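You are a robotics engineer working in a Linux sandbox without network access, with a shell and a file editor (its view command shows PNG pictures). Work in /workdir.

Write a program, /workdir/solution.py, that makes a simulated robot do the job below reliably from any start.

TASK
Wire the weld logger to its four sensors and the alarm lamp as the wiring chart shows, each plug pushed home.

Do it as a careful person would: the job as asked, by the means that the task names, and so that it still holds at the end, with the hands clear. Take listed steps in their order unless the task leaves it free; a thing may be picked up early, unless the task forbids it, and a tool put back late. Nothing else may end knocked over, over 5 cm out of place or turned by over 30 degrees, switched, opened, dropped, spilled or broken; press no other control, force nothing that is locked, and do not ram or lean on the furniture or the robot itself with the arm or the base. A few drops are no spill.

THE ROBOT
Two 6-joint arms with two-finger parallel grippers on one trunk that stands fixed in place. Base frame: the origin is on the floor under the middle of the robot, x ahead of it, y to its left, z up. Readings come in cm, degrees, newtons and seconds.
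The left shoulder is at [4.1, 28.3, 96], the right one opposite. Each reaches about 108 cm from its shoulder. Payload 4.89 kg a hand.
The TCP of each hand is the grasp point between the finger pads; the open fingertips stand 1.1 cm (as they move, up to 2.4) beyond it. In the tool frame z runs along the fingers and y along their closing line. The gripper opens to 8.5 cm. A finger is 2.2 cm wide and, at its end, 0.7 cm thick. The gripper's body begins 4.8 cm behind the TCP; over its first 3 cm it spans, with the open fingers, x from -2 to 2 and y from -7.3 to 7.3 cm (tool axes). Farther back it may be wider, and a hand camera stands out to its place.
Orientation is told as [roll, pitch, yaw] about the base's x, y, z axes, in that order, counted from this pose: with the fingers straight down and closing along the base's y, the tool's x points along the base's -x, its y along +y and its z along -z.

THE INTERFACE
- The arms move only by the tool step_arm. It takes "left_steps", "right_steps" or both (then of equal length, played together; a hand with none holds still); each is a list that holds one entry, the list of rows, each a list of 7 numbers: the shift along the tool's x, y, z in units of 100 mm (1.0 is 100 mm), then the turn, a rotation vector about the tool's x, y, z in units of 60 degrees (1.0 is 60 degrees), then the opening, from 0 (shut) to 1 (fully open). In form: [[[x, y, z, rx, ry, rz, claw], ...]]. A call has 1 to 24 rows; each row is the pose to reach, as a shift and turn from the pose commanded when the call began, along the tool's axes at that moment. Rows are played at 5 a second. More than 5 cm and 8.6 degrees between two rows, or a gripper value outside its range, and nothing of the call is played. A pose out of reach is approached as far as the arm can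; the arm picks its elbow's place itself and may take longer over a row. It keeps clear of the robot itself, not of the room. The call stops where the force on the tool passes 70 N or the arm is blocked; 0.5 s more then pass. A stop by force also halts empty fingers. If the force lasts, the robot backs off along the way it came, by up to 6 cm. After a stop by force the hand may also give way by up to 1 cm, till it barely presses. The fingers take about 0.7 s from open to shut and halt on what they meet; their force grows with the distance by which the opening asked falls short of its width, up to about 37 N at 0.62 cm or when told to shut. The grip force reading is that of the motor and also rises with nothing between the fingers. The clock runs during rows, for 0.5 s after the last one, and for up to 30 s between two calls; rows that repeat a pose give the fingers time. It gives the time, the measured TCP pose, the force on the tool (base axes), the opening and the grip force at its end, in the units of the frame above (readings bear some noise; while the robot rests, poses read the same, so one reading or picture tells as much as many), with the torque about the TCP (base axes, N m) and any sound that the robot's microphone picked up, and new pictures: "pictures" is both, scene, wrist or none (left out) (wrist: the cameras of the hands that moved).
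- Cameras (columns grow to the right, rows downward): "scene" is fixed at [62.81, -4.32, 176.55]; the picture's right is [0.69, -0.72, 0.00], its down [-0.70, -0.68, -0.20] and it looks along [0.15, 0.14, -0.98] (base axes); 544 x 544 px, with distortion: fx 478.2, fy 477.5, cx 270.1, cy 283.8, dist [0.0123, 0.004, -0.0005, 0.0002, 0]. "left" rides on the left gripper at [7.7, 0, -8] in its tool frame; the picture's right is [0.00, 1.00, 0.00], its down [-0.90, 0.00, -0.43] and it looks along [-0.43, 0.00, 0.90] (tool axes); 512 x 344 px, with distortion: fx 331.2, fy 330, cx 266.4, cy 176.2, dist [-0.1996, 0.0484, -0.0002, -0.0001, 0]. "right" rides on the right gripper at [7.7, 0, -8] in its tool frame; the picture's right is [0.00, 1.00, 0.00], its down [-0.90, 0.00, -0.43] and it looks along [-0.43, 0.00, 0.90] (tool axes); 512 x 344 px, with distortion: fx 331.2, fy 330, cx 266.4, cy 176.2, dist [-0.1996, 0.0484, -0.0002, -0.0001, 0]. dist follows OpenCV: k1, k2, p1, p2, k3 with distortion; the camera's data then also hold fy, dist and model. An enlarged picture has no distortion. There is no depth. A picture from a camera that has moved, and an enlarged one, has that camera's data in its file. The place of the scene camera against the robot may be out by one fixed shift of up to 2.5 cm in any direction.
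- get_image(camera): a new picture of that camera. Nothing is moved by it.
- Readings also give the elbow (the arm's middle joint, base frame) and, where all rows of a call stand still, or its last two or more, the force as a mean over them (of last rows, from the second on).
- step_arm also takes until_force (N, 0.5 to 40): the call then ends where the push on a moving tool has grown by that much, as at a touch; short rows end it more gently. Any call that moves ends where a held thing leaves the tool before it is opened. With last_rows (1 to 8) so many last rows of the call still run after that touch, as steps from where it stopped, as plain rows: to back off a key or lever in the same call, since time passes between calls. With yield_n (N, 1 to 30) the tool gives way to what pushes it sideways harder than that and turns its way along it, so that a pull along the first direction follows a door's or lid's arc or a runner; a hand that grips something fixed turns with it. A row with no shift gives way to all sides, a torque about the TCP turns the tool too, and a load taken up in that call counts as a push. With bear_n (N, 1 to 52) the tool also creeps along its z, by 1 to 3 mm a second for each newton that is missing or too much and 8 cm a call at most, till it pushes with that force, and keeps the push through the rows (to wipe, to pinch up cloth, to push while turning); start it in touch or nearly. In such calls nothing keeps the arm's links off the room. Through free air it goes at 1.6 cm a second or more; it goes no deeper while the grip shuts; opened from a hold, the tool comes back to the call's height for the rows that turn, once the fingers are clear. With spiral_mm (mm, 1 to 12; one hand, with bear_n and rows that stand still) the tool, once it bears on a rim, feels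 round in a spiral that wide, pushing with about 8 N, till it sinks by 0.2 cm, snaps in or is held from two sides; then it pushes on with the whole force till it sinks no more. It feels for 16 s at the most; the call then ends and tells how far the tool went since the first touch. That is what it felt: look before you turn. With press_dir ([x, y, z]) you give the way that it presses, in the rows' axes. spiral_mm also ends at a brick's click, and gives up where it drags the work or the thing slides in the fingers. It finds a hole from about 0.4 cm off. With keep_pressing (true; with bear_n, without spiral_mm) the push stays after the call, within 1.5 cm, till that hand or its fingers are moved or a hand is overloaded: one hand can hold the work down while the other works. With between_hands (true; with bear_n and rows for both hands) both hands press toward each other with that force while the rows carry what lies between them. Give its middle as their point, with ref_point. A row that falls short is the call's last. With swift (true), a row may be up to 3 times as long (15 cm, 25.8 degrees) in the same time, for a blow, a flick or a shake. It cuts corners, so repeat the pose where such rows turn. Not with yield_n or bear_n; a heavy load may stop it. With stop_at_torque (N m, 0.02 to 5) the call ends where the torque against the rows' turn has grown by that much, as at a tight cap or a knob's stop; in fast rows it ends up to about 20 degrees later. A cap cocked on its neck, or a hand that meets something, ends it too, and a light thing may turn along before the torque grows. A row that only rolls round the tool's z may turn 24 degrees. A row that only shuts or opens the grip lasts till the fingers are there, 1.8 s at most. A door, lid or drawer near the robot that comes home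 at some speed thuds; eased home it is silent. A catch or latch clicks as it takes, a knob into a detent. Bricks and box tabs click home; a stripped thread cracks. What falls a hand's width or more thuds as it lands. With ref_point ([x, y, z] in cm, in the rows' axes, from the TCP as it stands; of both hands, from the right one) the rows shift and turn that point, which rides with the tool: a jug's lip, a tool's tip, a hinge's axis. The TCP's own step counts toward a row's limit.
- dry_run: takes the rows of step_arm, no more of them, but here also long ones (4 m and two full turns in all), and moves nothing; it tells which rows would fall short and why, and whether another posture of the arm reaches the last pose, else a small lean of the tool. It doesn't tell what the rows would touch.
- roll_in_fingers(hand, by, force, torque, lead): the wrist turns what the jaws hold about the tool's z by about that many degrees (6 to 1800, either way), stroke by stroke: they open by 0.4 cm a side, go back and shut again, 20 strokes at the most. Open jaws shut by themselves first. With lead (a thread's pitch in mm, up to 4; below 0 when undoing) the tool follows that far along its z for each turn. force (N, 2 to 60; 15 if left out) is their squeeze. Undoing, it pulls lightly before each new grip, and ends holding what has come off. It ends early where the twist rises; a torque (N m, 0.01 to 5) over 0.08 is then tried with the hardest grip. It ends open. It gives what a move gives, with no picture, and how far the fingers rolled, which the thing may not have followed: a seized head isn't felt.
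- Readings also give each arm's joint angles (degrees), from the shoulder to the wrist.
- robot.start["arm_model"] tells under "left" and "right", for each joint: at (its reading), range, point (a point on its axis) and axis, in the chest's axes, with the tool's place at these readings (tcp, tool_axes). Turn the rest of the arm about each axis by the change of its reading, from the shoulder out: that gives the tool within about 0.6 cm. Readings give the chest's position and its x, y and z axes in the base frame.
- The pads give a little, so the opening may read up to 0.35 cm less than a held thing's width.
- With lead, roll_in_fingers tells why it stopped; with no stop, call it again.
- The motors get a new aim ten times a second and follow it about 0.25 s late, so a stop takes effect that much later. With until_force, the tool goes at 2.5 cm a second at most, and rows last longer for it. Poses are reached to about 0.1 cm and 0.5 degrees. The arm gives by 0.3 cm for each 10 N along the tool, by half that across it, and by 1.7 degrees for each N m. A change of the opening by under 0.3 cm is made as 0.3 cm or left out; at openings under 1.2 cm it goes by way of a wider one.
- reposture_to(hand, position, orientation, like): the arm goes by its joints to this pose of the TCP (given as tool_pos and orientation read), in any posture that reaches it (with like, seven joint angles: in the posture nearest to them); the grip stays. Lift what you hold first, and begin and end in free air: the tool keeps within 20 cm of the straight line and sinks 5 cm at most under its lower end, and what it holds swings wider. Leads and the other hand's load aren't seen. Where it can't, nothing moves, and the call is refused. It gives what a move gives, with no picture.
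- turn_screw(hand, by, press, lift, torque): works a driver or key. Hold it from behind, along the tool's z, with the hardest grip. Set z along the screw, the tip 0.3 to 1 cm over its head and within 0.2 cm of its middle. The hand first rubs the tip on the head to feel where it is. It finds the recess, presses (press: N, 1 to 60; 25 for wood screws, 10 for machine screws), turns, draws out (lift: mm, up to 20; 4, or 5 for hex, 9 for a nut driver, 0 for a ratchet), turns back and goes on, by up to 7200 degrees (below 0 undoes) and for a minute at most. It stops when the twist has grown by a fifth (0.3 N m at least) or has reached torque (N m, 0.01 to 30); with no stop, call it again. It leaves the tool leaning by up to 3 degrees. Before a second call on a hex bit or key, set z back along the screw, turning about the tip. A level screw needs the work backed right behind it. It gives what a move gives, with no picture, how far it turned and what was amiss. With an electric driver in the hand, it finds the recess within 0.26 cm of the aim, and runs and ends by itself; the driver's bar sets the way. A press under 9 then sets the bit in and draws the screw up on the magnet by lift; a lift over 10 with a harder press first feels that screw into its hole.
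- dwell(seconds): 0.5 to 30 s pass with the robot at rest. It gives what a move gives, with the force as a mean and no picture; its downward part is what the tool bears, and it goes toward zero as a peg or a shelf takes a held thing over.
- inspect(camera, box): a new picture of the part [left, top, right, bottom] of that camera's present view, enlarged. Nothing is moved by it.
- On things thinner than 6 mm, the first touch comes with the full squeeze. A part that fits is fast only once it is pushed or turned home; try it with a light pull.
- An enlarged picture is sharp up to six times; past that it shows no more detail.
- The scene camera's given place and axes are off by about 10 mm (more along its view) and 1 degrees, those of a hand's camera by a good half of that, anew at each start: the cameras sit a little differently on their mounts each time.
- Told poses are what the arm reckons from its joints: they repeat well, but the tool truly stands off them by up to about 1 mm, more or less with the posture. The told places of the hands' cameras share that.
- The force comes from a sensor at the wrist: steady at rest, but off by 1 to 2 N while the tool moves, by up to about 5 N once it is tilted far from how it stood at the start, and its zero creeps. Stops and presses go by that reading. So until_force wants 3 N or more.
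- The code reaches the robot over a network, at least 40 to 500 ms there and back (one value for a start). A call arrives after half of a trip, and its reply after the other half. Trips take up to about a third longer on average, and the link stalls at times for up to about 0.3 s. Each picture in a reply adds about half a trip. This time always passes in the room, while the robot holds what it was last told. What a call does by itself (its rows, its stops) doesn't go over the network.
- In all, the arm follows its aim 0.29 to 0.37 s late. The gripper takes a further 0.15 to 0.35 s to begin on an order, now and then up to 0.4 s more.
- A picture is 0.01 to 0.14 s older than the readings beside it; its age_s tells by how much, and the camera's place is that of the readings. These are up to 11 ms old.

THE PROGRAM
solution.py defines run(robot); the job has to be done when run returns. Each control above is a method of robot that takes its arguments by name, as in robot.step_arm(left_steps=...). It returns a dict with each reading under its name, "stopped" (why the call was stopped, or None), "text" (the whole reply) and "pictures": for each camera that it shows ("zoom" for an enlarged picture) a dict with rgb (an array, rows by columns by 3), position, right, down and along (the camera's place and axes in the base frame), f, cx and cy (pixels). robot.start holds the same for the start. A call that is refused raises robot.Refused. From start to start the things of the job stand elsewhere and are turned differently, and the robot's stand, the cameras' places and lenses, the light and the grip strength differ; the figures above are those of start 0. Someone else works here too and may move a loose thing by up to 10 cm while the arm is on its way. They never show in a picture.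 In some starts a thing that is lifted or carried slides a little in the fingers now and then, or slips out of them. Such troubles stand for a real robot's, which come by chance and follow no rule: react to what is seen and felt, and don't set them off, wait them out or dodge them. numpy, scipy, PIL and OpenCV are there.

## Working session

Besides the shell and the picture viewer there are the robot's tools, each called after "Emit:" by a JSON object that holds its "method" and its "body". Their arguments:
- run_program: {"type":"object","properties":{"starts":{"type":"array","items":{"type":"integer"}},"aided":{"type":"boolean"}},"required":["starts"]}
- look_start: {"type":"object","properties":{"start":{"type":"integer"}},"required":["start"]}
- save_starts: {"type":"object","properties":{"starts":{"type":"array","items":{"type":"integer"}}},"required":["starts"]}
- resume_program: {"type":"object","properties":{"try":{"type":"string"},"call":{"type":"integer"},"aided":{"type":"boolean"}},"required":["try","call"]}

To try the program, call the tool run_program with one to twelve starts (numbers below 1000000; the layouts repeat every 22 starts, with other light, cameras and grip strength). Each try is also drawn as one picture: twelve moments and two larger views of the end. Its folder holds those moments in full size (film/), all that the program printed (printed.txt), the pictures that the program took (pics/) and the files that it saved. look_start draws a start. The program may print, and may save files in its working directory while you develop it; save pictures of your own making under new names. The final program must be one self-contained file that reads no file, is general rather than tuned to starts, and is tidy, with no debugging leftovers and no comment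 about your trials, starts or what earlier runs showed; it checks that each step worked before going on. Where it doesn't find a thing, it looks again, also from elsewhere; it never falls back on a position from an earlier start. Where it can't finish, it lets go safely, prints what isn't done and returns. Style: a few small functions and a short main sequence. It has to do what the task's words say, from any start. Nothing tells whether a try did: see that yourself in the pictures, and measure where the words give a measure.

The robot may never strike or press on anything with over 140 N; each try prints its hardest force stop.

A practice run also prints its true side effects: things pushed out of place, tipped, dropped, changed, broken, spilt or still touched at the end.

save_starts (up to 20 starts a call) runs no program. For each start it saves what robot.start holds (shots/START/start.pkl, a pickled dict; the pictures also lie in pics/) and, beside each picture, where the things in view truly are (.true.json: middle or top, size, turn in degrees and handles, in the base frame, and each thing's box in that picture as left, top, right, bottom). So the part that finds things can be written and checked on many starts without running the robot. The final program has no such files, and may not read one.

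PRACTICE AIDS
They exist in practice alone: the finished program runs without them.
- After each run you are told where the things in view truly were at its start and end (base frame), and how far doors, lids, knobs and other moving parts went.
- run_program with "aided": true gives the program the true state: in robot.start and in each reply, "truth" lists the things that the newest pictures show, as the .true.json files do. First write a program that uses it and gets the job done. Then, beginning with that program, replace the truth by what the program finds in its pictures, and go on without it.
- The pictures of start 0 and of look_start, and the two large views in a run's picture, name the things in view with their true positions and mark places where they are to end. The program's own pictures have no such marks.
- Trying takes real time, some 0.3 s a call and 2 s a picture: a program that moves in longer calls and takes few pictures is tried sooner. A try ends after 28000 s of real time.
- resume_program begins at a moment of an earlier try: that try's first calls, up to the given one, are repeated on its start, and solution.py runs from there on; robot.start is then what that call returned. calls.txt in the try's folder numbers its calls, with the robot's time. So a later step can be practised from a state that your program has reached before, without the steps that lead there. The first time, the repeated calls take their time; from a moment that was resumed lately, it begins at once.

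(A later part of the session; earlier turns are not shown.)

Emit:
{"method": "run_program", "body": {"starts": [244,245,246,247,248,249,250,251,252,253,254]}}

```text
start 244: the program ran to its end; ended at 1235 s after 446 calls; force stops 0; side effects: none; picture: runs/040_start244/film.png
truly, at the start (base frame, cm): red lead middle [60.7, 28.8, 74.4]; red plug middle [61.1, 12.1, 74.7], turned 160.0 degrees; red plug middle [64.3, 12.9, 74.7], turned -169.0 degrees; blue lead middle [72.7, 14.7, 74.5]; blue plug middle [73.2, -1.5, 74.7], turned 12.0 degrees; blue plug middle [77.1, -1.1, 74.7], turned 167.0 degrees; green lead middle [68.2, 22.9, 74.4]; green plug middle [75.3, 7.8, 74.7], turned -154.0 degrees; green plug middle [78.5, 10.1, 74.7], turned -149.0 degrees; yellow lead middle [63.6, -26.9, 74.3]; yellow plug middle [61.4, -10.5, 74.7], turned 11.0 degrees; yellow plug middle [65.4, -10.4, 74.7], turned 65.0 degrees; white lead middle [83.6, -35.8, 74.3]; white plug middle [79.9, -21.7, 74.7], turned 77.0 degrees; white plug middle [83.1, -19.2, 74.7], turned 47.0 degrees
truly, at the end (base frame, cm): red lead middle [71.8, 15.8, 75.6]; red plug middle [84.2, 32.0, 77.6], turned 96.0 degrees; red plug middle [84.2, -0.5, 77.5], turned -128.0 degrees; blue lead middle [69.7, 7.4, 75.6]; blue plug middle [84.2, -8.5, 77.6], turned -94.0 degrees; blue plug middle [84.2, 22.5, 77.6], turned 95.0 degrees; green lead middle [68.0, 9.3, 75.3]; green plug middle [84.2, 3.5, 77.5], turned 126.0 degrees; green plug middle [84.2, 13.0, 77.6], turned -106.0 degrees; yellow lead middle [68.1, -16.8, 75.6]; yellow plug middle [84.2, -12.5, 77.5], turned -51.0 degrees; yellow plug middle [84.2, -22.0, 77.6], turned 80.0 degrees; white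 lead middle [69.6, -16.7, 75.4]; white plug middle [84.2, -4.5, 77.6], turned -86.0 degrees; white plug middle [84.2, -31.5, 77.6], turned -81.0 degrees

start 245: the program ran to its end; ended at 918 s after 389 calls; force stops 0; side effects: none; picture: runs/040_start245/film.png
truly, at the start (base frame, cm): red lead middle [61.5, 32.8, 74.3]; red plug middle [63.3, 16.3, 74.7], turned -174.0 degrees; red plug middle [67.2, 17.2, 74.7], turned 177.0 degrees; blue lead middle [74.9, 17.1, 74.3]; blue plug middle [71.9, 2.6, 74.7], turned -25.0 degrees; blue plug middle [75.3, 0.5, 74.7], turned 80.0 degrees; green lead middle [83.2, 26.9, 74.3]; green plug middle [78.5, 12.0, 74.7], turned -16.0 degrees; green plug middle [82.0, 10.1, 74.7], turned -18.0 degrees; yellow lead middle [61.3, -21.5, 74.3]; yellow plug middle [64.7, -5.2, 74.7], turned -18.0 degrees; yellow plug middle [68.5, -6.5, 74.7], turned -18.0 degrees; white lead middle [80.1, -29.0, 74.3]; white plug middle [76.8, -13.5, 74.7], turned 41.0 degrees; white plug middle [80.6, -12.2, 74.7], turned 25.0 degrees
truly, at the end (base frame, cm): red lead middle [72.8, 15.7, 75.8]; red plug middle [84.2, 32.0, 77.6], turned -107.0 degrees; red plug middle [84.2, -0.5, 77.6], turned 100.0 degrees; blue lead middle [70.4, 8.1, 75.5]; blue plug middle [84.2, -8.5, 77.6], turned -145.0 degrees; blue plug middle [84.2, 22.5, 77.6], turned -119.0 degrees; green lead middle [71.5, 15.0, 75.4]; green plug middle [84.2, 13.0, 77.6], turned -104.0 degrees; green plug middle [84.2, 3.5, 77.6], turned 131.0 degrees; yellow lead middle [68.9, -19.1, 76.6]; yellow plug middle [84.2, -22.0, 77.6], turned -87.0 degrees; yellow plug middle [84.2, -12.5, 77.6], turned -95.0 degrees; white lead middle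 [77.1, -21.8, 75.4]; white plug middle [84.2, -4.5, 77.6], turned -80.0 degrees; white plug middle [84.2, -31.5, 77.5], turned 75.0 degrees

start 246: the program ran to its end; ended at 936 s after 335 calls; force stops 0; side effects: none; picture: runs/040_start246/film.png
truly, at the start (base frame, cm): red lead middle [69.2, 19.7, 74.3]; red plug middle [66.8, 3.3, 74.7], turned 80.0 degrees; red plug middle [70.8, 3.2, 74.7], turned 162.0 degrees; blue lead middle [83.6, 8.1, 74.4]; blue plug middle [77.4, -6.3, 74.7], turned -1.0 degrees; blue plug middle [81.2, -8.9, 74.7], turned -16.0 degrees; green lead middle [86.0, 18.6, 74.4]; green plug middle [83.4, 1.9, 74.7], turned 175.0 degrees; green plug middle [89.7, 2.3, 74.7], turned 169.0 degrees; yellow lead middle [78.0, -44.2, 74.5]; yellow plug middle [69.3, -30.2, 74.7], turned -144.0 degrees; yellow plug middle [74.3, -28.4, 74.7], turned -162.0 degrees; white lead middle [85.4, -36.7, 74.3]; white plug middle [79.1, -21.5, 74.7], turned -163.0 degrees; white plug middle [83.2, -20.1, 74.7], turned 30.0 degrees
truly, at the end (base frame, cm): red lead middle [78.0, 6.0, 75.4]; red plug middle [89.2, 22.0, 77.6], turned -115.0 degrees; red plug middle [89.2, -10.5, 77.6], turned -91.0 degrees; blue lead middle [77.0, -3.0, 75.8]; blue plug middle [89.2, 12.5, 77.6], turned 91.0 degrees; blue plug middle [89.2, -18.5, 77.6], turned 97.0 degrees; green lead middle [73.3, 0.7, 75.7]; green plug middle [89.2, -6.5, 77.6], turned -90.0 degrees; green plug middle [89.2, 3.0, 77.6], turned -92.0 degrees; yellow lead middle [74.0, -29.7, 75.6]; yellow plug middle [89.2, -32.0, 77.6], turned 86.0 degrees; yellow plug middle [89.2, -22.5, 77.6], turned -91.0 degrees; white lead middle [83.1, -29.5, 76.0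]; white plug middle [89.2, -14.5, 77.6], turned -90.0 degrees; white plug middle [89.2, -41.5, 77.6], turned -77.0 degrees

start 247: the program ran to its end; ended at 738 s after 304 calls; force stops 0; side effects: none; picture: runs/040_start247/film.png
truly, at the start (base frame, cm): red lead middle [69.4, 32.8, 74.4]; red plug middle [61.9, 17.8, 74.7], turned 145.0 degrees; red plug middle [65.0, 17.2, 74.7], turned 163.0 degrees; blue lead middle [71.4, 25.0, 74.4]; blue plug middle [67.5, 9.2, 74.7], turned 166.0 degrees; blue plug middle [71.1, 8.2, 74.7], turned 173.0 degrees; green lead middle [84.3, 36.3, 74.3]; green plug middle [80.1, 22.0, 74.7], turned -24.0 degrees; green plug middle [83.3, 19.6, 74.7], turned -10.0 degrees; yellow lead middle [65.1, -16.7, 74.3]; yellow plug middle [64.2, -0.2, 74.7], turned 6.0 degrees; yellow plug middle [68.3, -0.4, 74.7], turned 60.0 degrees; white lead middle [79.9, -28.1, 74.3]; white plug middle [75.2, -12.9, 74.7], turned 46.0 degrees; white plug middle [78.9, -11.3, 74.7], turned 30.0 degrees
truly, at the end (base frame, cm): red lead middle [74.4, 18.9, 76.8]; red plug middle [84.2, 37.0, 77.6], turned 93.0 degrees; red plug middle [84.2, 4.5, 77.6], turned -97.0 degrees; blue lead middle [72.4, 13.0, 76.9]; blue plug middle [84.2, -3.5, 77.6], turned 90.0 degrees; blue plug middle [84.2, 27.5, 77.6], turned 94.0 degrees; green lead middle [70.2, 17.7, 75.1]; green plug middle [84.2, 18.0, 77.5], turned 97.0 degrees; green plug middle [84.2, 8.5, 77.6], turned 95.0 degrees; yellow lead middle [70.0, -15.6, 75.4]; yellow plug middle [84.2, -7.5, 77.6], turned 10.0 degrees; yellow plug middle [84.2, -17.0, 77.6], turned 65.0 degrees; white lead middle [71.2, -15.6, 75.7]; white plug middle [84.2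, 0.5, 77.6], turned -88.0 degrees; white plug middle [84.2, -26.5, 77.6], turned -81.0 degrees

start 248: the program ran to its end; ended at 814 s after 317 calls; force stops 0; side effects: none; picture: runs/040_start248/film.png
truly, at the start (base frame, cm): red lead middle [73.4, 14.4, 74.3]; red plug middle [71.1, -2.4, 74.7], turned 40.0 degrees; red plug middle [75.1, -1.6, 74.7], turned 21.0 degrees; blue lead middle [57.4, 20.4, 72.3]; blue plug middle [64.3, 5.7, 74.8], turned -142.0 degrees; blue plug middle [67.7, 8.2, 74.7], turned -143.0 degrees; green lead middle [74.8, 26.4, 74.4]; green plug middle [79.7, 9.8, 74.8], turned -147.0 degrees; green plug middle [83.9, 13.4, 74.7], turned 22.0 degrees; yellow lead middle [62.0, -31.9, 74.3]; yellow plug middle [64.4, -15.4, 74.7], turned 6.0 degrees; yellow plug middle [68.3, -16.6, 74.7], turned -10.0 degrees; white lead middle [72.1, -29.1, 74.3]; white plug middle [76.0, -13.1, 74.7], turned 156.0 degrees; white plug middle [79.7, -14.3, 74.7], turned 14.0 degrees
truly, at the end (base frame, cm): red lead middle [74.5, 14.9, 76.2]; red plug middle [84.2, -0.5, 77.6], turned 89.0 degrees; red plug middle [84.2, 32.0, 77.6], turned -107.0 degrees; blue lead middle [72.2, 7.3, 75.3]; blue plug middle [84.2, 22.5, 77.6], turned -90.0 degrees; blue plug middle [84.2, -8.5, 77.6], turned 100.0 degrees; green lead middle [70.5, 9.9, 75.4]; green plug middle [84.2, 13.0, 77.6], turned -95.0 degrees; green plug middle [84.2, 3.5, 77.6], turned 91.0 degrees; yellow lead middle [69.1, -14.7, 75.9]; yellow plug middle [84.2, -22.0, 77.6], turned -82.0 degrees; yellow plug middle [84.2, -12.5, 77.6], turned 92.0 degrees; white lead middle [70.9, -13.9, 76.0]; white plug middle [84.2, -4.5, 77.6], turned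 73.0 degrees; white plug middle [84.2, -31.5, 77.6], turned -78.0 degrees

start 249: the program ran to its end; ended at 915 s after 365 calls; force stops 0; side effects: none; picture: runs/040_start249/film.png
truly, at the start (base frame, cm): red lead middle [61.2, 15.3, 74.4]; red plug middle [61.2, -1.1, 74.7], turned -176.0 degrees; red plug middle [63.7, -1.1, 74.7], turned -171.0 degrees; blue lead middle [67.9, 8.7, 74.3]; blue plug middle [74.2, -6.6, 74.7], turned 28.0 degrees; blue plug middle [77.7, -4.8, 74.7], turned 41.0 degrees; green lead middle [72.3, 21.8, 74.3]; green plug middle [76.5, 5.7, 74.7], turned 62.0 degrees; green plug middle [80.2, 7.1, 74.7], turned 36.0 degrees; yellow lead middle [62.5, -31.4, 74.3]; yellow plug middle [63.8, -14.8, 74.7], turned -1.0 degrees; yellow plug middle [67.7, -15.6, 74.7], turned 53.0 degrees; white lead middle [78.9, -36.2, 74.3]; white plug middle [78.4, -19.6, 74.7], turned 30.0 degrees; white plug middle [82.4, -20.0, 74.7], turned 10.0 degrees
truly, at the end (base frame, cm): red lead middle [72.8, 10.6, 76.3]; red plug middle [84.2, -5.5, 77.6], turned 89.0 degrees; red plug middle [84.2, 27.0, 77.6], turned -167.0 degrees; blue lead middle [72.2, 2.1, 75.4]; blue plug middle [84.2, 17.5, 77.6], turned 124.0 degrees; blue plug middle [84.2, -13.5, 77.6], turned -91.0 degrees; green lead middle [68.8, 6.9, 75.1]; green plug middle [84.2, -1.5, 77.6], turned -94.0 degrees; green plug middle [84.2, 8.0, 77.6], turned 99.0 degrees; yellow lead middle [68.5, -23.2, 75.6]; yellow plug middle [84.2, -27.0, 77.6], turned -42.0 degrees; yellow plug middle [84.2, -17.5, 77.5], turned 84.0 degrees; white lead middle [71.1, -23.1, 75.5]; white plug middle [84.2, -36.5, 77.6], turned -79.0 degrees; white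 plug middle [84.2, -9.5, 77.6], turned -84.0 degrees

start 250: the program ran to its end; ended at 1120 s after 390 calls; force stops 0; side effects: none; picture: runs/040_start250/film.png
truly, at the start (base frame, cm): red lead middle [71.5, 25.2, 74.6]; red plug middle [69.1, 8.3, 74.7], turned 172.0 degrees; red plug middle [72.2, 9.7, 74.7], turned -164.0 degrees; blue lead middle [68.8, 35.1, 74.3]; blue plug middle [67.9, 18.6, 74.7], turned 119.0 degrees; blue plug middle [72.2, 18.7, 74.7], turned 4.0 degrees; green lead middle [80.5, 24.1, 74.3]; green plug middle [78.3, 8.0, 74.7], turned 2.0 degrees; green plug middle [82.3, 7.4, 74.7], turned -2.0 degrees; yellow lead middle [59.5, -17.5, 74.0]; yellow plug middle [62.1, -1.1, 74.7], turned -16.0 degrees; yellow plug middle [66.0, -2.2, 74.7], turned -16.0 degrees; white lead middle [81.1, -21.9, 74.3]; white plug middle [75.6, -7.0, 74.7], turned 52.0 degrees; white plug middle [79.1, -5.2, 74.7], turned 35.0 degrees
truly, at the end (base frame, cm): red lead middle [72.4, 25.6, 75.9]; red plug middle [84.2, 42.0, 77.6], turned -89.0 degrees; red plug middle [84.2, 9.5, 77.6], turned 87.0 degrees; blue lead middle [73.9, 20.3, 75.8]; blue plug middle [84.2, 32.5, 77.6], turned -96.0 degrees; blue plug middle [84.2, 1.5, 77.6], turned 97.0 degrees; green lead middle [73.3, 22.7, 75.3]; green plug middle [84.2, 23.0, 77.5], turned -127.0 degrees; green plug middle [84.2, 13.5, 77.6], turned 89.0 degrees; yellow lead middle [69.4, -10.5, 75.4]; yellow plug middle [84.2, -12.0, 77.6], turned -90.0 degrees; yellow plug middle [84.2, -2.5, 77.6], turned -89.0 degrees; white lead middle [75.7, -11.5, 75.5]; white plug middle [84.2, 5.5, 77.6], turned 89.0 degrees; white plug middle [84.2, -21.5, 77.6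], turned 91.0 degrees

start 251: the program ran to its end; ended at 796 s after 334 calls; force stops 0; side effects: none; picture: runs/040_start251/film.png
truly, at the start (base frame, cm): red lead middle [67.0, 25.7, 74.4]; red plug middle [61.4, 9.9, 74.8], turned 176.0 degrees; red plug middle [65.8, 9.3, 74.8], turned 176.0 degrees; blue lead middle [69.7, 13.7, 74.4]; blue plug middle [76.3, -1.5, 74.7], turned -149.0 degrees; blue plug middle [79.7, 0.5, 74.7], turned -150.0 degrees; green lead middle [70.4, 15.0, 74.5]; green plug middle [66.7, -0.9, 74.7], turned 58.0 degrees; green plug middle [70.1, 1.1, 74.7], turned 48.0 degrees; yellow lead middle [63.2, -26.0, 74.3]; yellow plug middle [63.6, -9.4, 74.7], turned 12.0 degrees; yellow plug middle [67.6, -9.9, 74.7], turned 152.0 degrees; white lead middle [70.3, -29.2, 74.3]; white plug middle [74.3, -13.0, 74.7], turned -11.0 degrees; white plug middle [78.0, -14.5, 74.7], turned -14.0 degrees
truly, at the end (base frame, cm): red lead middle [72.7, 16.1, 75.7]; red plug middle [84.2, 32.0, 77.5], turned -98.0 degrees; red plug middle [84.2, -0.5, 77.6], turned -85.0 degrees; blue lead middle [75.1, 9.8, 75.7]; blue plug middle [84.2, 22.5, 77.6], turned 94.0 degrees; blue plug middle [84.2, -8.5, 77.7], turned 80.0 degrees; green lead middle [74.6, 15.2, 76.1]; green plug middle [84.2, 13.0, 77.6], turned 91.0 degrees; green plug middle [84.2, 3.5, 77.6], turned -92.0 degrees; yellow lead middle [68.8, -19.2, 75.4]; yellow plug middle [84.2, -22.0, 77.6], turned -88.0 degrees; yellow plug middle [84.2, -12.5, 77.6], turned -80.0 degrees; white lead middle [69.5, -17.3, 76.0]; white plug middle [84.2, -4.5, 77.6], turned -101.0 degrees; white plug middle [84.2, -31.5, 77.6], turned -88.0 degrees

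start 252: the program ran to its end; ended at 1065 s after 400 calls; force stops 0; side effects: none; picture: runs/040_start252/film.png
truly, at the start (base frame, cm): red lead middle [67.4, 20.0, 74.3]; red plug middle [64.5, 5.3, 74.7], turned -6.0 degrees; red plug middle [68.0, 3.3, 74.7], turned 133.0 degrees; blue lead middle [72.1, 31.7, 74.4]; blue plug middle [70.0, 14.4, 74.7], turned 4.0 degrees; blue plug middle [72.6, 16.3, 74.7], turned 169.0 degrees; green lead middle [73.3, 21.3, 74.8]; green plug middle [75.0, 7.4, 74.7], turned 170.0 degrees; green plug middle [78.5, 4.4, 74.7], turned 16.0 degrees; yellow lead middle [59.6, -21.8, 74.1]; yellow plug middle [61.2, -5.3, 74.7], turned -13.0 degrees; yellow plug middle [65.1, -6.2, 74.7], turned -13.0 degrees; white lead middle [82.3, -21.3, 74.3]; white plug middle [76.4, -6.7, 74.7], turned 59.0 degrees; white plug middle [79.8, -4.7, 74.7], turned 38.0 degrees
truly, at the end (base frame, cm): red lead middle [74.9, 18.8, 75.9]; red plug middle [84.2, 37.0, 77.6], turned 156.0 degrees; red plug middle [84.2, 4.5, 77.6], turned -110.0 degrees; blue lead middle [71.7, 15.2, 75.9]; blue plug middle [84.2, -3.5, 77.6], turned 97.0 degrees; blue plug middle [84.2, 27.5, 77.6], turned 127.0 degrees; green lead middle [72.3, 20.3, 75.5]; green plug middle [84.2, 8.5, 77.6], turned 87.0 degrees; green plug middle [84.2, 18.0, 77.6], turned 87.0 degrees; yellow lead middle [73.4, -20.4, 75.5]; yellow plug middle [84.2, -17.0, 77.6], turned -89.0 degrees; yellow plug middle [84.2, -7.5, 77.6], turned -88.0 degrees; white lead middle [78.2, -13.1, 75.5]; white plug middle [84.2, -26.5, 77.6], turned 78.0 degrees; white plug middle [84.2, 0.5, 77.6], turned -93.0 degrees

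start 253: the program ran to its end; ended at 783 s after 317 calls; force stops 0; side effects: none; picture: runs/040_start253/film.png
truly, at the start (base frame, cm): red lead middle [63.8, 21.8, 73.0]; red plug middle [65.9, 5.5, 74.8], turned -160.0 degrees; red plug middle [70.2, 6.9, 74.7], turned -161.0 degrees; blue lead middle [61.2, 9.6, 70.2]; blue plug middle [67.5, -3.5, 74.8], turned 26.0 degrees; blue plug middle [70.8, -1.2, 74.9], turned 172.0 degrees; green lead middle [81.3, 5.0, 74.3]; green plug middle [77.5, -11.2, 74.7], turned 33.0 degrees; green plug middle [81.5, -11.6, 74.7], turned 9.0 degrees; yellow lead middle [71.9, -46.2, 74.3]; yellow plug middle [72.2, -29.6, 74.7], turned 2.0 degrees; yellow plug middle [76.1, -30.2, 74.7], turned 57.0 degrees; white lead middle [80.2, -37.9, 74.3]; white plug middle [81.1, -21.3, 74.7], turned 25.0 degrees; white plug middle [85.1, -22.0, 74.7], turned 6.0 degrees
truly, at the end (base frame, cm): red lead middle [77.5, 5.8, 75.8]; red plug middle [89.2, 22.0, 77.6], turned -90.0 degrees; red plug middle [89.2, -10.5, 77.6], turned 94.0 degrees; blue lead middle [79.0, -2.7, 76.2]; blue plug middle [89.2, 12.5, 77.6], turned 86.0 degrees; blue plug middle [89.2, -18.5, 77.6], turned -87.0 degrees; green lead middle [74.2, 0.9, 75.1]; green plug middle [89.2, 3.0, 77.6], turned -104.0 degrees; green plug middle [89.2, -6.5, 77.5], turned 138.0 degrees; yellow lead middle [73.5, -26.4, 75.4]; yellow plug middle [89.2, -32.0, 77.6], turned -48.0 degrees; yellow plug middle [89.2, -22.5, 77.6], turned 61.0 degrees; white lead middle [74.4, -28.2, 75.3]; white plug middle [89.2, -14.5, 77.6], turned 47.0 degrees; white plug middle [89.2, -41.5, 77.6], turned -89.0 degrees

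start 254: the program ran to its end; ended at 740 s after 301 calls; force stops 0; side effects: none; picture: runs/040_start254/film.png
truly, at the start (base frame, cm): red lead middle [62.2, 18.8, 74.3]; red plug middle [62.0, 2.2, 74.7], turned 21.0 degrees; red plug middle [66.0, 2.6, 74.7], turned 24.0 degrees; blue lead middle [65.5, 31.3, 74.3]; blue plug middle [69.1, 15.1, 74.7], turned 23.0 degrees; blue plug middle [72.8, 16.4, 74.7], turned 92.0 degrees; green lead middle [80.6, 23.2, 74.3]; green plug middle [79.5, 7.1, 74.7], turned 5.0 degrees; green plug middle [83.5, 6.6, 74.7], turned 1.0 degrees; yellow lead middle [67.7, -29.3, 74.3]; yellow plug middle [66.3, -12.8, 74.7], turned 8.0 degrees; yellow plug middle [70.3, -12.9, 74.7], turned 62.0 degrees; white lead middle [81.1, -27.7, 74.3]; white plug middle [75.7, -12.0, 74.7], turned 47.0 degrees; white plug middle [79.6, -11.2, 74.7], turned 28.0 degrees
truly, at the end (base frame, cm): red lead middle [72.3, 15.8, 75.7]; red plug middle [84.2, 32.0, 77.6], turned -117.0 degrees; red plug middle [84.2, -0.5, 77.6], turned 114.0 degrees; blue lead middle [69.9, 7.0, 75.6]; blue plug middle [84.2, -8.5, 77.6], turned 133.0 degrees; blue plug middle [84.2, 22.5, 77.6], turned -132.0 degrees; green lead middle [68.8, 10.2, 75.2]; green plug middle [84.2, 13.0, 77.6], turned 94.0 degrees; green plug middle [84.2, 3.5, 77.6], turned -115.0 degrees; yellow lead middle [68.3, -19.6, 75.2]; yellow plug middle [84.2, -12.5, 77.5], turned 78.0 degrees; yellow plug middle [84.2, -22.0, 77.6], turned 82.0 degrees; white lead middle [69.4, -17.7, 75.5]; white plug middle [84.2, -4.5, 77.6], turned -84.0 degrees; white plug middle [84.2, -31.5, 77.6], turned 84.0 degrees
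```

Emit:
{"method": "run_program", "body": {"starts": [255,256,257,258,259,260,261,262,263,264,265]}}

```text
start 255: the program ran to its end; ended at 1167 s after 468 calls; force stops 0; side effects: none; picture: runs/041_start255/film.png
truly, at the start (base frame, cm): red lead middle [63.3, 18.9, 74.4]; red plug middle [70.1, 4.2, 74.7], turned -163.0 degrees; red plug middle [73.5, 6.3, 74.7], turned -155.0 degrees; blue lead middle [65.0, 30.1, 74.3]; blue plug middle [64.5, 13.5, 74.7], turned 25.0 degrees; blue plug middle [68.5, 13.9, 74.7], turned 156.0 degrees; green lead middle [83.3, 33.2, 74.3]; green plug middle [78.5, 18.3, 74.7], turned -17.0 degrees; green plug middle [82.0, 16.4, 74.7], turned -18.0 degrees; yellow lead middle [73.6, -7.8, 74.3]; yellow plug middle [78.8, 7.2, 74.7], turned -7.0 degrees; yellow plug middle [82.7, 6.3, 74.7], turned 9.0 degrees; white lead middle [78.6, -23.6, 74.3]; white plug middle [76.7, -7.1, 74.7], turned 151.0 degrees; white plug middle [80.7, -7.1, 74.7], turned 20.0 degrees; wiring chart middle [106.3, 16.5, 91.4], turned -87.0 degrees
truly, at the end (base frame, cm): red lead middle [73.1, 20.6, 75.6]; red plug middle [84.2, 37.0, 77.6], turned -97.0 degrees; red plug middle [84.2, 4.5, 77.6], turned 96.0 degrees; blue lead middle [72.0, 11.9, 75.3]; blue plug middle [84.2, 27.5, 77.5], turned -100.0 degrees; blue plug middle [84.2, -3.5, 77.6], turned 91.0 degrees; green lead middle [72.4, 20.0, 76.0]; green plug middle [84.2, 8.5, 77.6], turned -89.0 degrees; green plug middle [84.2, 18.0, 77.6], turned -98.0 degrees; yellow lead middle [68.7, -8.6, 75.3]; yellow plug middle [84.2, -7.5, 77.6], turned 64.0 degrees; yellow plug middle [84.2, -17.0, 77.6], turned 84.0 degrees; white lead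 middle [71.0, -13.1, 75.6]; white plug middle [84.2, -26.5, 77.6], turned 64.0 degrees; white plug middle [84.2, 0.5, 77.6], turned -89.0 degrees

start 256: the program ran to its end; ended at 1006 s after 402 calls; force stops 0; side effects: none; picture: runs/041_start256/film.png
truly, at the start (base frame, cm): red lead middle [63.4, 20.2, 74.3]; red plug middle [61.2, 3.8, 74.7], turned 133.0 degrees; red plug middle [67.6, 3.9, 74.7], turned -168.0 degrees; blue lead middle [65.3, 10.3, 74.4]; blue plug middle [65.8, -6.3, 74.7], turned -170.0 degrees; blue plug middle [69.8, -5.7, 74.7], turned -175.0 degrees; green lead middle [79.1, 26.9, 74.3]; green plug middle [77.4, 10.4, 74.7], turned 40.0 degrees; green plug middle [81.4, 10.4, 74.7], turned 16.0 degrees; yellow lead middle [61.6, -31.0, 74.3]; yellow plug middle [65.2, -14.8, 74.7], turned -18.0 degrees; yellow plug middle [68.9, -16.2, 74.7], turned -18.0 degrees; white lead middle [79.5, -42.8, 74.3]; white plug middle [79.6, -26.2, 74.7], turned 28.0 degrees; white plug middle [83.5, -26.7, 74.7], turned 9.0 degrees
truly, at the end (base frame, cm): red lead middle [72.6, 11.0, 75.8]; red plug middle [84.2, 27.0, 77.6], turned 119.0 degrees; red plug middle [84.2, -5.5, 77.6], turned -104.0 degrees; blue lead middle [74.8, 1.7, 76.3]; blue plug middle [84.2, -13.5, 77.6], turned -91.0 degrees; blue plug middle [84.2, 17.4, 77.6], turned -89.0 degrees; green lead middle [68.3, 4.3, 75.3]; green plug middle [84.2, -1.5, 77.6], turned 97.0 degrees; green plug middle [84.2, 8.0, 77.6], turned 90.0 degrees; yellow lead middle [70.0, -18.6, 75.4]; yellow plug middle [84.2, -17.5, 77.6], turned -90.0 degrees; yellow plug middle [84.2, -27.0, 77.6], turned 78.0 degrees; white lead middle [76.8, -14.1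, 77.2]; white plug middle [84.2, -36.5, 77.6], turned -83.0 degrees; white plug middle [84.2, -9.4, 77.6], turned 91.0 degrees
Not done: no plug is seen to be home in VOLTAGE

start 257: the program ran to its end; ended at 955 s after 365 calls; force stops 0; side effects: none; picture: runs/041_start257/film.png
truly, at the start (base frame, cm): red lead middle [78.6, 5.4, 74.4]; red plug middle [74.4, -10.4, 74.7], turned 32.0 degrees; red plug middle [78.3, -10.7, 74.7], turned 152.0 degrees; blue lead middle [67.1, 13.1, 74.3]; blue plug middle [67.2, -3.5, 74.7], turned 20.0 degrees; blue plug middle [71.2, -3.0, 74.7], turned 44.0 degrees; green lead middle [81.4, 12.5, 74.4]; green plug middle [79.9, -2.6, 74.7], turned 35.0 degrees; green plug middle [83.6, -4.0, 74.7], turned -9.0 degrees; yellow lead middle [70.2, -32.5, 74.3]; yellow plug middle [63.3, -17.4, 74.7], turned 28.0 degrees; yellow plug middle [67.1, -16.2, 74.7], turned 82.0 degrees; white lead middle [78.8, -37.7, 74.3]; white plug middle [74.1, -21.7, 74.7], turned 44.0 degrees; white plug middle [78.0, -21.1, 74.7], turned 25.0 degrees
truly, at the end (base frame, cm): red lead middle [70.4, 7.5, 75.3]; red plug middle [84.2, -10.5, 77.6], turned 92.0 degrees; red plug middle [84.2, 22.0, 77.6], turned -99.0 degrees; blue lead middle [71.5, -2.9, 75.6]; blue plug middle [84.2, 12.5, 77.6], turned -108.0 degrees; blue plug middle [84.2, -18.5, 77.6], turned -90.0 degrees; green lead middle [68.9, -0.9, 77.0]; green plug middle [84.2, 3.0, 77.6], turned -91.0 degrees; green plug middle [84.2, -6.5, 77.6], turned -90.0 degrees; yellow lead middle [70.4, -31.3, 75.3]; yellow plug middle [84.2, -32.0, 77.6], turned 87.0 degrees; yellow plug middle [84.2, -22.5, 77.5], turned 11.0 degrees;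 white lead middle [71.0, -31.1, 75.6]; white plug middle [84.2, -14.5, 77.6], turned 86.0 degrees; white plug middle [84.2, -41.5, 77.6], turned 91.0 degrees

start 258: the program ran to its end; ended at 1252 s after 458 calls; force stops 0; side effects: none; picture: runs/041_start258/film.png
truly, at the start (base frame, cm): red lead middle [67.5, 12.1, 74.4]; red plug middle [72.1, -4.4, 74.7], turned 25.0 degrees; red plug middle [75.3, -1.7, 74.7], turned 19.0 degrees; blue lead middle [63.6, 18.8, 74.3]; blue plug middle [66.5, 2.5, 74.7], turned 134.0 degrees; blue plug middle [70.3, 3.5, 74.7], turned -162.0 degrees; green lead middle [81.9, 20.3, 74.3]; green plug middle [78.4, 4.7, 74.7], turned -7.0 degrees; green plug middle [82.2, 3.4, 74.7], turned -10.0 degrees; yellow lead middle [55.3, -26.4, 69.4]; yellow plug middle [61.9, -12.9, 74.8], turned -33.0 degrees; yellow plug middle [64.7, -16.0, 74.8], turned -40.0 degrees; white lead middle [81.1, -27.2, 74.3]; white plug middle [76.8, -11.2, 74.7], turned 43.0 degrees; white plug middle [80.8, -10.6, 74.7], turned 24.0 degrees
truly, at the end (base frame, cm): red lead middle [73.1, 10.3, 75.7]; red plug middle [84.2, 27.0, 77.6], turned -92.0 degrees; red plug middle [84.2, -5.5, 77.5], turned 171.0 degrees; blue lead middle [72.6, 2.0, 76.0]; blue plug middle [84.2, 17.5, 77.6], turned -97.0 degrees; blue plug middle [84.2, -13.5, 77.6], turned 89.0 degrees; green lead middle [70.4, 8.2, 75.2]; green plug middle [84.2, 8.0, 77.6], turned -140.0 degrees; green plug middle [84.2, -1.5, 77.6], turned 91.0 degrees; yellow lead middle [69.9, -26.0, 75.5]; yellow plug middle [84.2, -27.0, 77.6], turned -90.0 degrees; yellow plug middle [84.2, -17.5, 77.6], turned -83.0 degrees; white lead middle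 [70.4, -24.3, 75.8]; white plug middle [84.2, -36.5, 77.6], turned -46.0 degrees; white plug middle [84.2, -9.5, 77.6], turned -91.0 degrees

start 259: the program ran to its end; ended at 1012 s after 391 calls; force stops 0; side effects: none; picture: runs/041_start259/film.png
truly, at the start (base frame, cm): red lead middle [65.1, 39.2, 74.4]; red plug middle [61.3, 22.9, 74.8], turned 172.0 degrees; red plug middle [65.3, 22.7, 74.7], turned 175.0 degrees; blue lead middle [66.1, 27.8, 74.3]; blue plug middle [62.7, 11.4, 74.7], turned 36.0 degrees; blue plug middle [66.7, 11.3, 74.7], turned 107.0 degrees; green lead middle [73.9, 31.4, 74.3]; green plug middle [75.8, 14.9, 74.7], turned 156.0 degrees; green plug middle [79.6, 15.8, 74.7], turned 142.0 degrees; yellow lead middle [68.0, -25.5, 74.3]; yellow plug middle [65.4, -9.1, 74.7], turned 14.0 degrees; yellow plug middle [69.4, -9.0, 74.7], turned 66.0 degrees; white lead middle [72.5, -10.0, 74.3]; white plug middle [72.5, 6.8, 74.7], turned -2.0 degrees; white plug middle [76.2, 5.2, 74.7], turned -16.0 degrees
truly, at the end (base frame, cm): red lead middle [73.0, 25.6, 76.5]; red plug middle [84.2, 9.5, 77.6], turned -86.0 degrees; red plug middle [84.2, 42.0, 77.6], turned -91.0 degrees; blue lead middle [70.5, 18.3, 76.2]; blue plug middle [84.2, 32.5, 77.6], turned 94.0 degrees; blue plug middle [84.2, 1.5, 77.6], turned 90.0 degrees; green lead middle [71.6, 16.9, 75.8]; green plug middle [84.2, 13.5, 77.6], turned -120.0 degrees; green plug middle [84.2, 23.0, 77.7], turned 71.0 degrees; yellow lead middle [68.7, -8.5, 75.4]; yellow plug middle [84.2, -12.0, 77.7], turned 120.0 degrees; yellow plug middle [84.2, -2.5, 77.6], turned -72.0 degrees; white lead middle [71.9, -8.0, 75.5]; white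 plug middle [84.2, -21.5, 77.6], turned -90.0 degrees; white plug middle [84.2, 5.5, 77.6], turned 85.0 degrees

start 260: the program ran to its end; ended at 772 s after 302 calls; force stops 0; side effects: none; picture: runs/041_start260/film.png
truly, at the start (base frame, cm): red lead middle [67.7, 14.9, 74.3]; red plug middle [68.6, -1.9, 74.7], turned 162.0 degrees; red plug middle [72.4, -0.6, 74.7], turned -167.0 degrees; blue lead middle [71.1, 23.1, 74.3]; blue plug middle [69.4, 6.6, 74.7], turned 16.0 degrees; blue plug middle [73.3, 6.7, 74.7], turned 43.0 degrees; green lead middle [80.5, 22.4, 74.3]; green plug middle [77.5, 6.1, 74.7], turned 36.0 degrees; green plug middle [81.4, 5.8, 74.7], turned 12.0 degrees; yellow lead middle [63.0, -29.9, 74.3]; yellow plug middle [62.9, -13.3, 74.7], turned 3.0 degrees; yellow plug middle [66.9, -13.8, 74.7], turned 58.0 degrees; white lead middle [80.7, -36.2, 74.3]; white plug middle [80.8, -19.6, 74.7], turned 28.0 degrees; white plug middle [84.7, -20.1, 74.7], turned 9.0 degrees
truly, at the end (base frame, cm): red lead middle [70.2, 16.3, 75.6]; red plug middle [84.2, -0.5, 77.6], turned -93.0 degrees; red plug middle [84.2, 32.0, 77.6], turned -91.0 degrees; blue lead middle [69.9, 6.9, 75.7]; blue plug middle [84.2, -8.5, 77.6], turned 106.0 degrees; blue plug middle [84.2, 22.5, 77.6], turned 103.0 degrees; green lead middle [68.1, 9.2, 75.2]; green plug middle [84.2, 3.5, 77.6], turned -91.0 degrees; green plug middle [84.2, 13.0, 77.6], turned 90.0 degrees; yellow lead middle [68.5, -17.9, 75.4]; yellow plug middle [84.2, -22.0, 77.6], turned 77.0 degrees; yellow plug middle [84.2, -12.5, 77.6], turned -1.0 degrees; white lead middle [71.4, -17.7, 75.8]; white plug middle [84.2, -31.5, 77.6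], turned 88.0 degrees; white plug middle [84.2, -4.5, 77.6], turned -87.0 degrees

start 261: the program ran to its end; ended at 847 s after 330 calls; force stops 0; side effects: none; picture: runs/041_start261/film.png
truly, at the start (base frame, cm): red lead middle [80.8, 17.0, 74.3]; red plug middle [74.8, 1.5, 74.7], turned 96.0 degrees; red plug middle [78.7, 0.5, 74.7], turned 96.0 degrees; blue lead middle [68.8, 16.9, 74.3]; blue plug middle [66.6, 0.4, 74.7], turned 13.0 degrees; blue plug middle [70.6, 0.4, 74.7], turned 37.0 degrees; green lead middle [80.6, 32.6, 74.4]; green plug middle [79.9, 16.6, 74.7], turned 38.0 degrees; green plug middle [83.9, 16.0, 74.7], turned 8.0 degrees; yellow lead middle [58.2, -32.3, 73.0]; yellow plug middle [64.2, -17.1, 74.7], turned -33.0 degrees; yellow plug middle [67.7, -19.2, 74.7], turned -32.0 degrees; white lead middle [81.8, -36.7, 74.3]; white plug middle [79.5, -21.0, 74.7], turned 43.0 degrees; white plug middle [83.3, -19.9, 74.7], turned 24.0 degrees
truly, at the end (base frame, cm): red lead middle [77.1, 19.0, 75.8]; red plug middle [84.2, -0.5, 77.6], turned -90.0 degrees; red plug middle [84.2, 32.0, 77.6], turned 97.0 degrees; blue lead middle [71.7, 7.0, 75.5]; blue plug middle [84.2, 22.5, 77.6], turned 104.0 degrees; blue plug middle [84.2, -8.5, 77.6], turned -89.0 degrees; green lead middle [74.1, 17.3, 75.3]; green plug middle [84.2, 3.5, 77.6], turned -93.0 degrees; green plug middle [84.2, 13.0, 77.6], turned 98.0 degrees; yellow lead middle [68.9, -19.2, 75.5]; yellow plug middle [84.2, -12.5, 77.6], turned -90.0 degrees; yellow plug middle [84.2, -22.0, 77.6], turned -88.0 degrees; white lead middle [71.9, -18.7, 75.4]; white plug middle [84.2, -31.5, 77.6], turned 86.0 degrees; white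 plug middle [84.2, -4.5, 77.6], turned 85.0 degrees

start 262: the program ran to its end; ended at 990 s after 345 calls; force stops 0; side effects: none; picture: runs/041_start262/film.png
truly, at the start (base frame, cm): red lead middle [60.9, 16.0, 74.2]; red plug middle [65.1, -0.1, 74.7], turned -160.0 degrees; red plug middle [68.8, 1.4, 74.7], turned -160.0 degrees; blue lead middle [69.4, 26.3, 74.3]; blue plug middle [68.0, 9.8, 74.7], turned 26.0 degrees; blue plug middle [72.0, 9.9, 74.7], turned 39.0 degrees; green lead middle [82.9, 26.4, 74.3]; green plug middle [80.8, 11.6, 74.7], turned -13.0 degrees; green plug middle [81.7, 9.9, 74.7], turned 110.0 degrees; yellow lead middle [68.3, -29.5, 74.3]; yellow plug middle [66.2, -13.1, 74.7], turned 10.0 degrees; yellow plug middle [70.2, -13.0, 74.7], turned 65.0 degrees; white lead middle [77.9, -24.4, 74.3]; white plug middle [76.8, -7.8, 74.7], turned 32.0 degrees; white plug middle [80.8, -8.0, 74.7], turned 13.0 degrees
truly, at the end (base frame, cm): red lead middle [72.7, 15.6, 75.6]; red plug middle [84.2, 32.0, 77.6], turned -91.0 degrees; red plug middle [84.2, -0.5, 77.6], turned 92.0 degrees; blue lead middle [69.8, 7.4, 75.5]; blue plug middle [84.2, -8.5, 77.6], turned 96.0 degrees; blue plug middle [84.2, 22.5, 77.6], turned 95.0 degrees; green lead middle [71.0, 14.0, 75.2]; green plug middle [84.2, 13.0, 77.6], turned 92.0 degrees; green plug middle [84.2, 3.5, 77.6], turned 94.0 degrees; yellow lead middle [68.6, -18.1, 75.4]; yellow plug middle [84.2, -22.0, 77.6], turned 87.0 degrees; yellow plug middle [84.2, -12.5, 77.6], turned -41.0 degrees; white lead middle [69.3, -17.9, 75.6]; white plug middle [84.2, -4.5, 77.6], turned -82.0 degrees; white plug middle [84.2, -31.5,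 77.6], turned 88.0 degrees

start 263: the program ran to its end; ended at 833 s after 331 calls; force stops 0; side effects: none; picture: runs/041_start263/film.png
truly, at the start (base frame, cm): red lead middle [60.4, 14.5, 74.0]; red plug middle [66.4, -1.0, 74.7], turned -152.0 degrees; red plug middle [69.9, 0.9, 74.7], turned -152.0 degrees; blue lead middle [75.3, 30.0, 74.3]; blue plug middle [69.1, 14.6, 74.7], turned -2.0 degrees; blue plug middle [73.0, 13.5, 74.7], turned 22.0 degrees; green lead middle [81.6, 15.6, 74.3]; green plug middle [77.3, 0.2, 74.7], turned 8.0 degrees; green plug middle [81.1, -1.0, 74.7], turned -13.0 degrees; yellow lead middle [67.5, -33.6, 74.3]; yellow plug middle [63.7, -17.5, 74.7], turned 16.0 degrees; yellow plug middle [67.7, -17.0, 74.7], turned 71.0 degrees; white lead middle [80.8, -36.2, 74.3]; white plug middle [79.9, -20.3, 74.7], turned 34.0 degrees; white plug middle [83.8, -19.6, 74.7], turned 17.0 degrees
truly, at the end (base frame, cm): red lead middle [72.6, 15.1, 76.0]; red plug middle [84.2, 32.0, 77.6], turned -91.0 degrees; red plug middle [84.2, -0.5, 77.6], turned -91.0 degrees; blue lead middle [69.8, 7.5, 75.7]; blue plug middle [84.2, -8.5, 77.6], turned 94.0 degrees; blue plug middle [84.2, 22.5, 77.6], turned -95.0 degrees; green lead middle [69.9, 12.4, 75.5]; green plug middle [84.2, 3.5, 77.6], turned -97.0 degrees; green plug middle [84.2, 13.0, 77.6], turned 93.0 degrees; yellow lead middle [68.8, -19.1, 75.5]; yellow plug middle [84.2, -22.0, 77.6], turned -57.0 degrees; yellow plug middle [84.2, -12.5, 77.6], turned -88.0 degrees; white lead middle [71.1, -18.0, 75.6]; white plug middle [84.2, -31.5, 77.6], turned 84.0 degrees; white plug middle [84.2, -4.5, 77.6], turned 72.0 degrees

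start 264: the program ran to its end; ended at 934 s after 378 calls; force stops 0; side effects: none; picture: runs/041_start264/film.png
truly, at the start (base frame, cm): red lead middle [69.3, 17.2, 74.3]; red plug middle [68.7, 0.6, 74.7], turned 17.0 degrees; red plug middle [72.6, 1.0, 74.7], turned 18.0 degrees; blue lead middle [73.8, 30.1, 74.4]; blue plug middle [69.0, 14.4, 74.7], turned 164.0 degrees; blue plug middle [73.6, 13.3, 74.8], turned -151.0 degrees; green lead middle [76.8, 19.2, 74.4]; green plug middle [78.6, 2.7, 74.7], turned -172.0 degrees; green plug middle [82.4, 3.6, 74.7], turned -169.0 degrees; yellow lead middle [66.8, -25.2, 74.3]; yellow plug middle [66.3, -8.6, 74.7], turned 5.0 degrees; yellow plug middle [70.3, -8.9, 74.7], turned 59.0 degrees; white lead middle [81.6, -33.9, 74.3]; white plug middle [78.9, -17.5, 74.7], turned 37.0 degrees; white plug middle [82.9, -17.4, 74.7], turned 18.0 degrees
truly, at the end (base frame, cm): red lead middle [70.2, 14.6, 75.4]; red plug middle [84.2, -0.5, 77.6], turned -96.0 degrees; red plug middle [84.2, 32.0, 77.6], turned -95.0 degrees; blue lead middle [71.8, 7.5, 76.0]; blue plug middle [84.2, 22.5, 77.6], turned 100.0 degrees; blue plug middle [84.2, -8.4, 77.6], turned 92.0 degrees; green lead middle [69.3, 10.5, 75.5]; green plug middle [84.2, 13.0, 77.6], turned 93.0 degrees; green plug middle [84.2, 3.5, 77.6], turned -92.0 degrees; yellow lead middle [72.0, -10.3, 75.6]; yellow plug middle [84.2, -22.0, 77.6], turned -68.0 degrees; yellow plug middle [84.2, -12.5, 77.6], turned 68.0 degrees; white lead middle [71.0, -18.1, 75.4]; white plug middle [84.2, -31.5, 77.6], turned 73.0 degrees; white plug middle [84.2, -4.5, 77.5], turned -76.0 degrees

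start 265: the program ran to its end; ended at 885 s after 382 calls; force stops 0; side effects: wm yellow lead a on the floor; wm yellow lead b on the floor; picture: runs/041_start265/film.png
truly, at the start (base frame, cm): red lead middle [72.9, 20.2, 74.3]; red plug middle [68.5, 4.1, 74.7], turned 95.0 degrees; red plug middle [72.5, 3.6, 74.7], turned 117.0 degrees; blue lead middle [73.6, 33.7, 74.4]; blue plug middle [68.4, 17.9, 74.7], turned 125.0 degrees; blue plug middle [72.3, 17.1, 74.7], turned 164.0 degrees; green lead middle [82.9, 28.3, 74.3]; green plug middle [78.8, 13.2, 74.7], turned -12.0 degrees; green plug middle [82.4, 11.5, 74.7], turned -14.0 degrees; yellow lead middle [64.9, -23.1, 74.3]; yellow plug middle [65.7, -6.5, 74.7], turned 0.0 degrees; yellow plug middle [69.7, -7.2, 74.7], turned 55.0 degrees; white lead middle [74.7, -29.2, 74.3]; white plug middle [78.8, -13.2, 74.7], turned 14.0 degrees; white plug middle [82.5, -14.6, 74.7], turned -6.0 degrees
truly, at the end (base frame, cm): red lead middle [70.9, 20.6, 75.9]; red plug middle [84.2, 4.5, 77.6], turned -92.0 degrees; red plug middle [84.2, 37.0, 77.6], turned 92.0 degrees; blue lead middle [71.9, 12.0, 75.6]; blue plug middle [84.2, 27.5, 77.6], turned -96.0 degrees; blue plug middle [84.2, -3.5, 77.6], turned -92.0 degrees; green lead middle [70.8, 19.0, 75.2]; green plug middle [84.2, 18.0, 77.6], turned -88.0 degrees; green plug middle [84.2, 8.5, 77.6], turned -86.0 degrees; yellow lead middle [50.9, -27.5, 0.3]; yellow plug middle [52.6, -45.3, 0.8], turned -7.0 degrees; yellow plug middle [37.0, -39.3, 0.8], turned -175.0 degrees; white lead middle [71.0, -13.1, 75.4]; white plug middle [84.2, -26.5, 77.5], turned -52.0 degrees; white plug middle [84.2, 0.5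, 77.6], turned -85.0 degrees
Not done: no plug is seen to be home in E
Not done: no plug is seen to be home in WIRE SPEED
```

View /workdir/runs/041_start265/film.png

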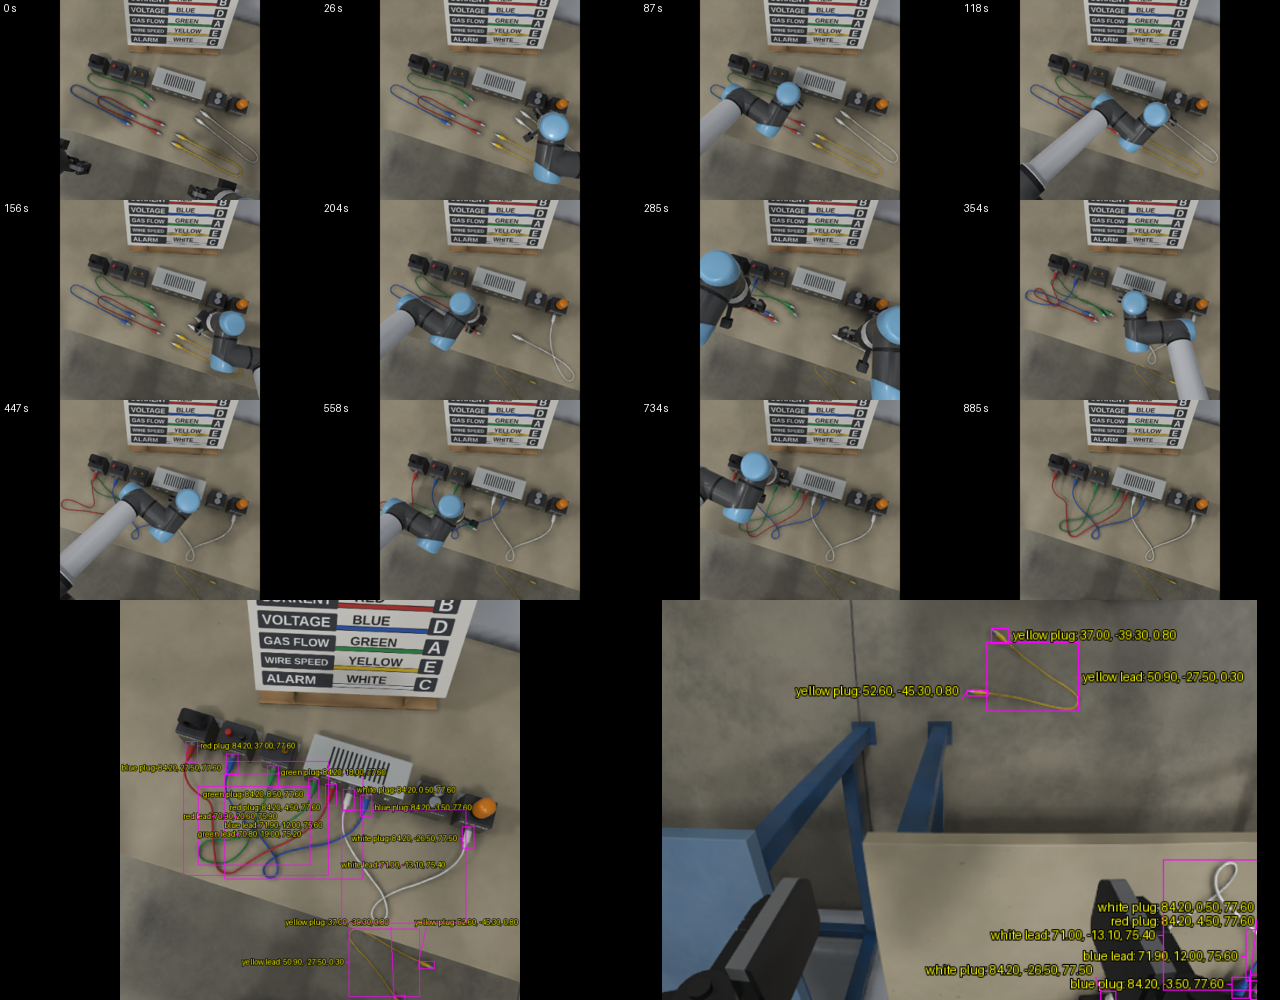

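```bash
cd /workdir && ls runs/041_start265 && ls runs/041_start265/pics | grep png | head -60 | tr '\n' ' '; sed -n 1,130p runs/041_start265/calls.txt | cut -c1-170 | awk 'NR>24'
```

```text
calls.txt
film
film.png
pics
printed.txt
solution.py
000_left.png 000_right.png 000_scene.png 002_left.png 003_right.png 006_left.png 008_left.png 011_left.png 013_left.png 016_left.png 018_right.png 021_right.png 023_right.png 026_right.png 028_right.png 031_left.png 032_right.png 035_left.png 049_left.png 050_right.png 054_left.png 068_left.png 069_right.png 072_right.png 080_zoom.png 087_left.png 088_right.png 090_left.png 091_right.png 094_left.png 102_zoom.png 109_left.png 110_right.png 112_left.png 113_right.png 115_left.png 123_zoom.png 130_left.png 131_right.png 133_left.png 134_right.png 136_left.png 148_left.png 149_right.png 151_left.png 152_right.png 154_right.png 161_zoom.png 169_left.png 170_right.png 172_left.png 173_right.png 176_left.png 187_left.png 188_right.png 190_left.png 191_right.png 193_left.png 200_zoom.png 208_left.png 25 68.4 s get_image
26 68.6 s get_image
27 75.5 s step_arm
28 75.6 s get_image
29 77.9 s step_arm
30 80.8 s step_arm
31 83.4 s step_arm
32 87.0 s step_arm
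33 92.8 s step_arm
34 94.7 s step_arm
35 97.1 s step_arm
36 99.2 s step_arm
37 102.7 s step_arm
38 102.8 s get_image
39 103.0 s get_image
40 109.4 s step_arm
41 112.5 s step_arm
42 112.7 s get_image
43 114.7 s step_arm
44 117.6 s step_arm
45 120.2 s step_arm
46 123.4 s step_arm
47 129.4 s step_arm
48 131.4 s step_arm
49 133.7 s step_arm
50 136.1 s step_arm
51 138.6 s step_arm
52 142.0 s step_arm
53 142.1 s get_image
54 142.3 s get_image
55 148.2 s step_arm
56 148.3 s get_image
57 150.8 s step_arm
58 153.7 s step_arm
59 156.4 s step_arm
60 159.0 s step_arm
61 170.0 s step_arm
62 170.1 s inspect
63 172.8 s step_arm
64 176.8 s step_arm
65 179.2 s step_arm
66 181.3 s step_arm
67 184.5 s step_arm
68 184.6 s get_image
69 184.8 s get_image
70 187.3 s step_arm
71 187.4 s get_image
72 187.6 s get_image
73 193.4 s step_arm
74 193.5 s get_image
75 195.9 s step_arm
76 198.8 s step_arm
77 201.6 s step_arm
78 204.5 s step_arm
79 223.7 s step_arm
80 223.8 s inspect
81 226.3 s step_arm
82 230.3 s step_arm
83 232.6 s step_arm
84 234.8 s step_arm
85 238.1 s step_arm
86 238.2 s get_image
87 238.5 s get_image
88 240.9 s step_arm
89 241.1 s get_image
90 241.2 s get_image
91 247.6 s step_arm
92 247.7 s get_image
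93 250.2 s step_arm
94 253.1 s step_arm
95 256.2 s step_arm
96 258.9 s step_arm
97 270.1 s step_arm
98 270.2 s inspect
99 272.9 s step_arm
100 276.9 s step_arm
101 279.2 s step_arm
102 281.4 s step_arm
103 284.8 s step_arm
104 284.9 s get_image
105 285.1 s get_image
106 287.5 s step_arm
107 287.6 s get_image
108 287.8 s get_image
109 292.6 s step_arm
110 292.8 s get_image
111 295.0 s step_arm
112 297.9 s step_arm
113 300.7 s step_arm
114 304.3 s step_arm
115 309.4 s step_arm
116 310.8 s step_arm
117 313.1 s step_arm
118 315.3 s step_arm
119 318.7 s step_arm
120 318.8 s get_image
121 319.0 s get_image
122 321.4 s step_arm
123 321.6 s get_image
124 321.8 s get_image
125 327.6 s step_arm
126 327.7 s get_image
127 330.0 s step_arm
128 332.9 s step_arm
129 335.5 s step_arm
130 338.0 s step_arm
```

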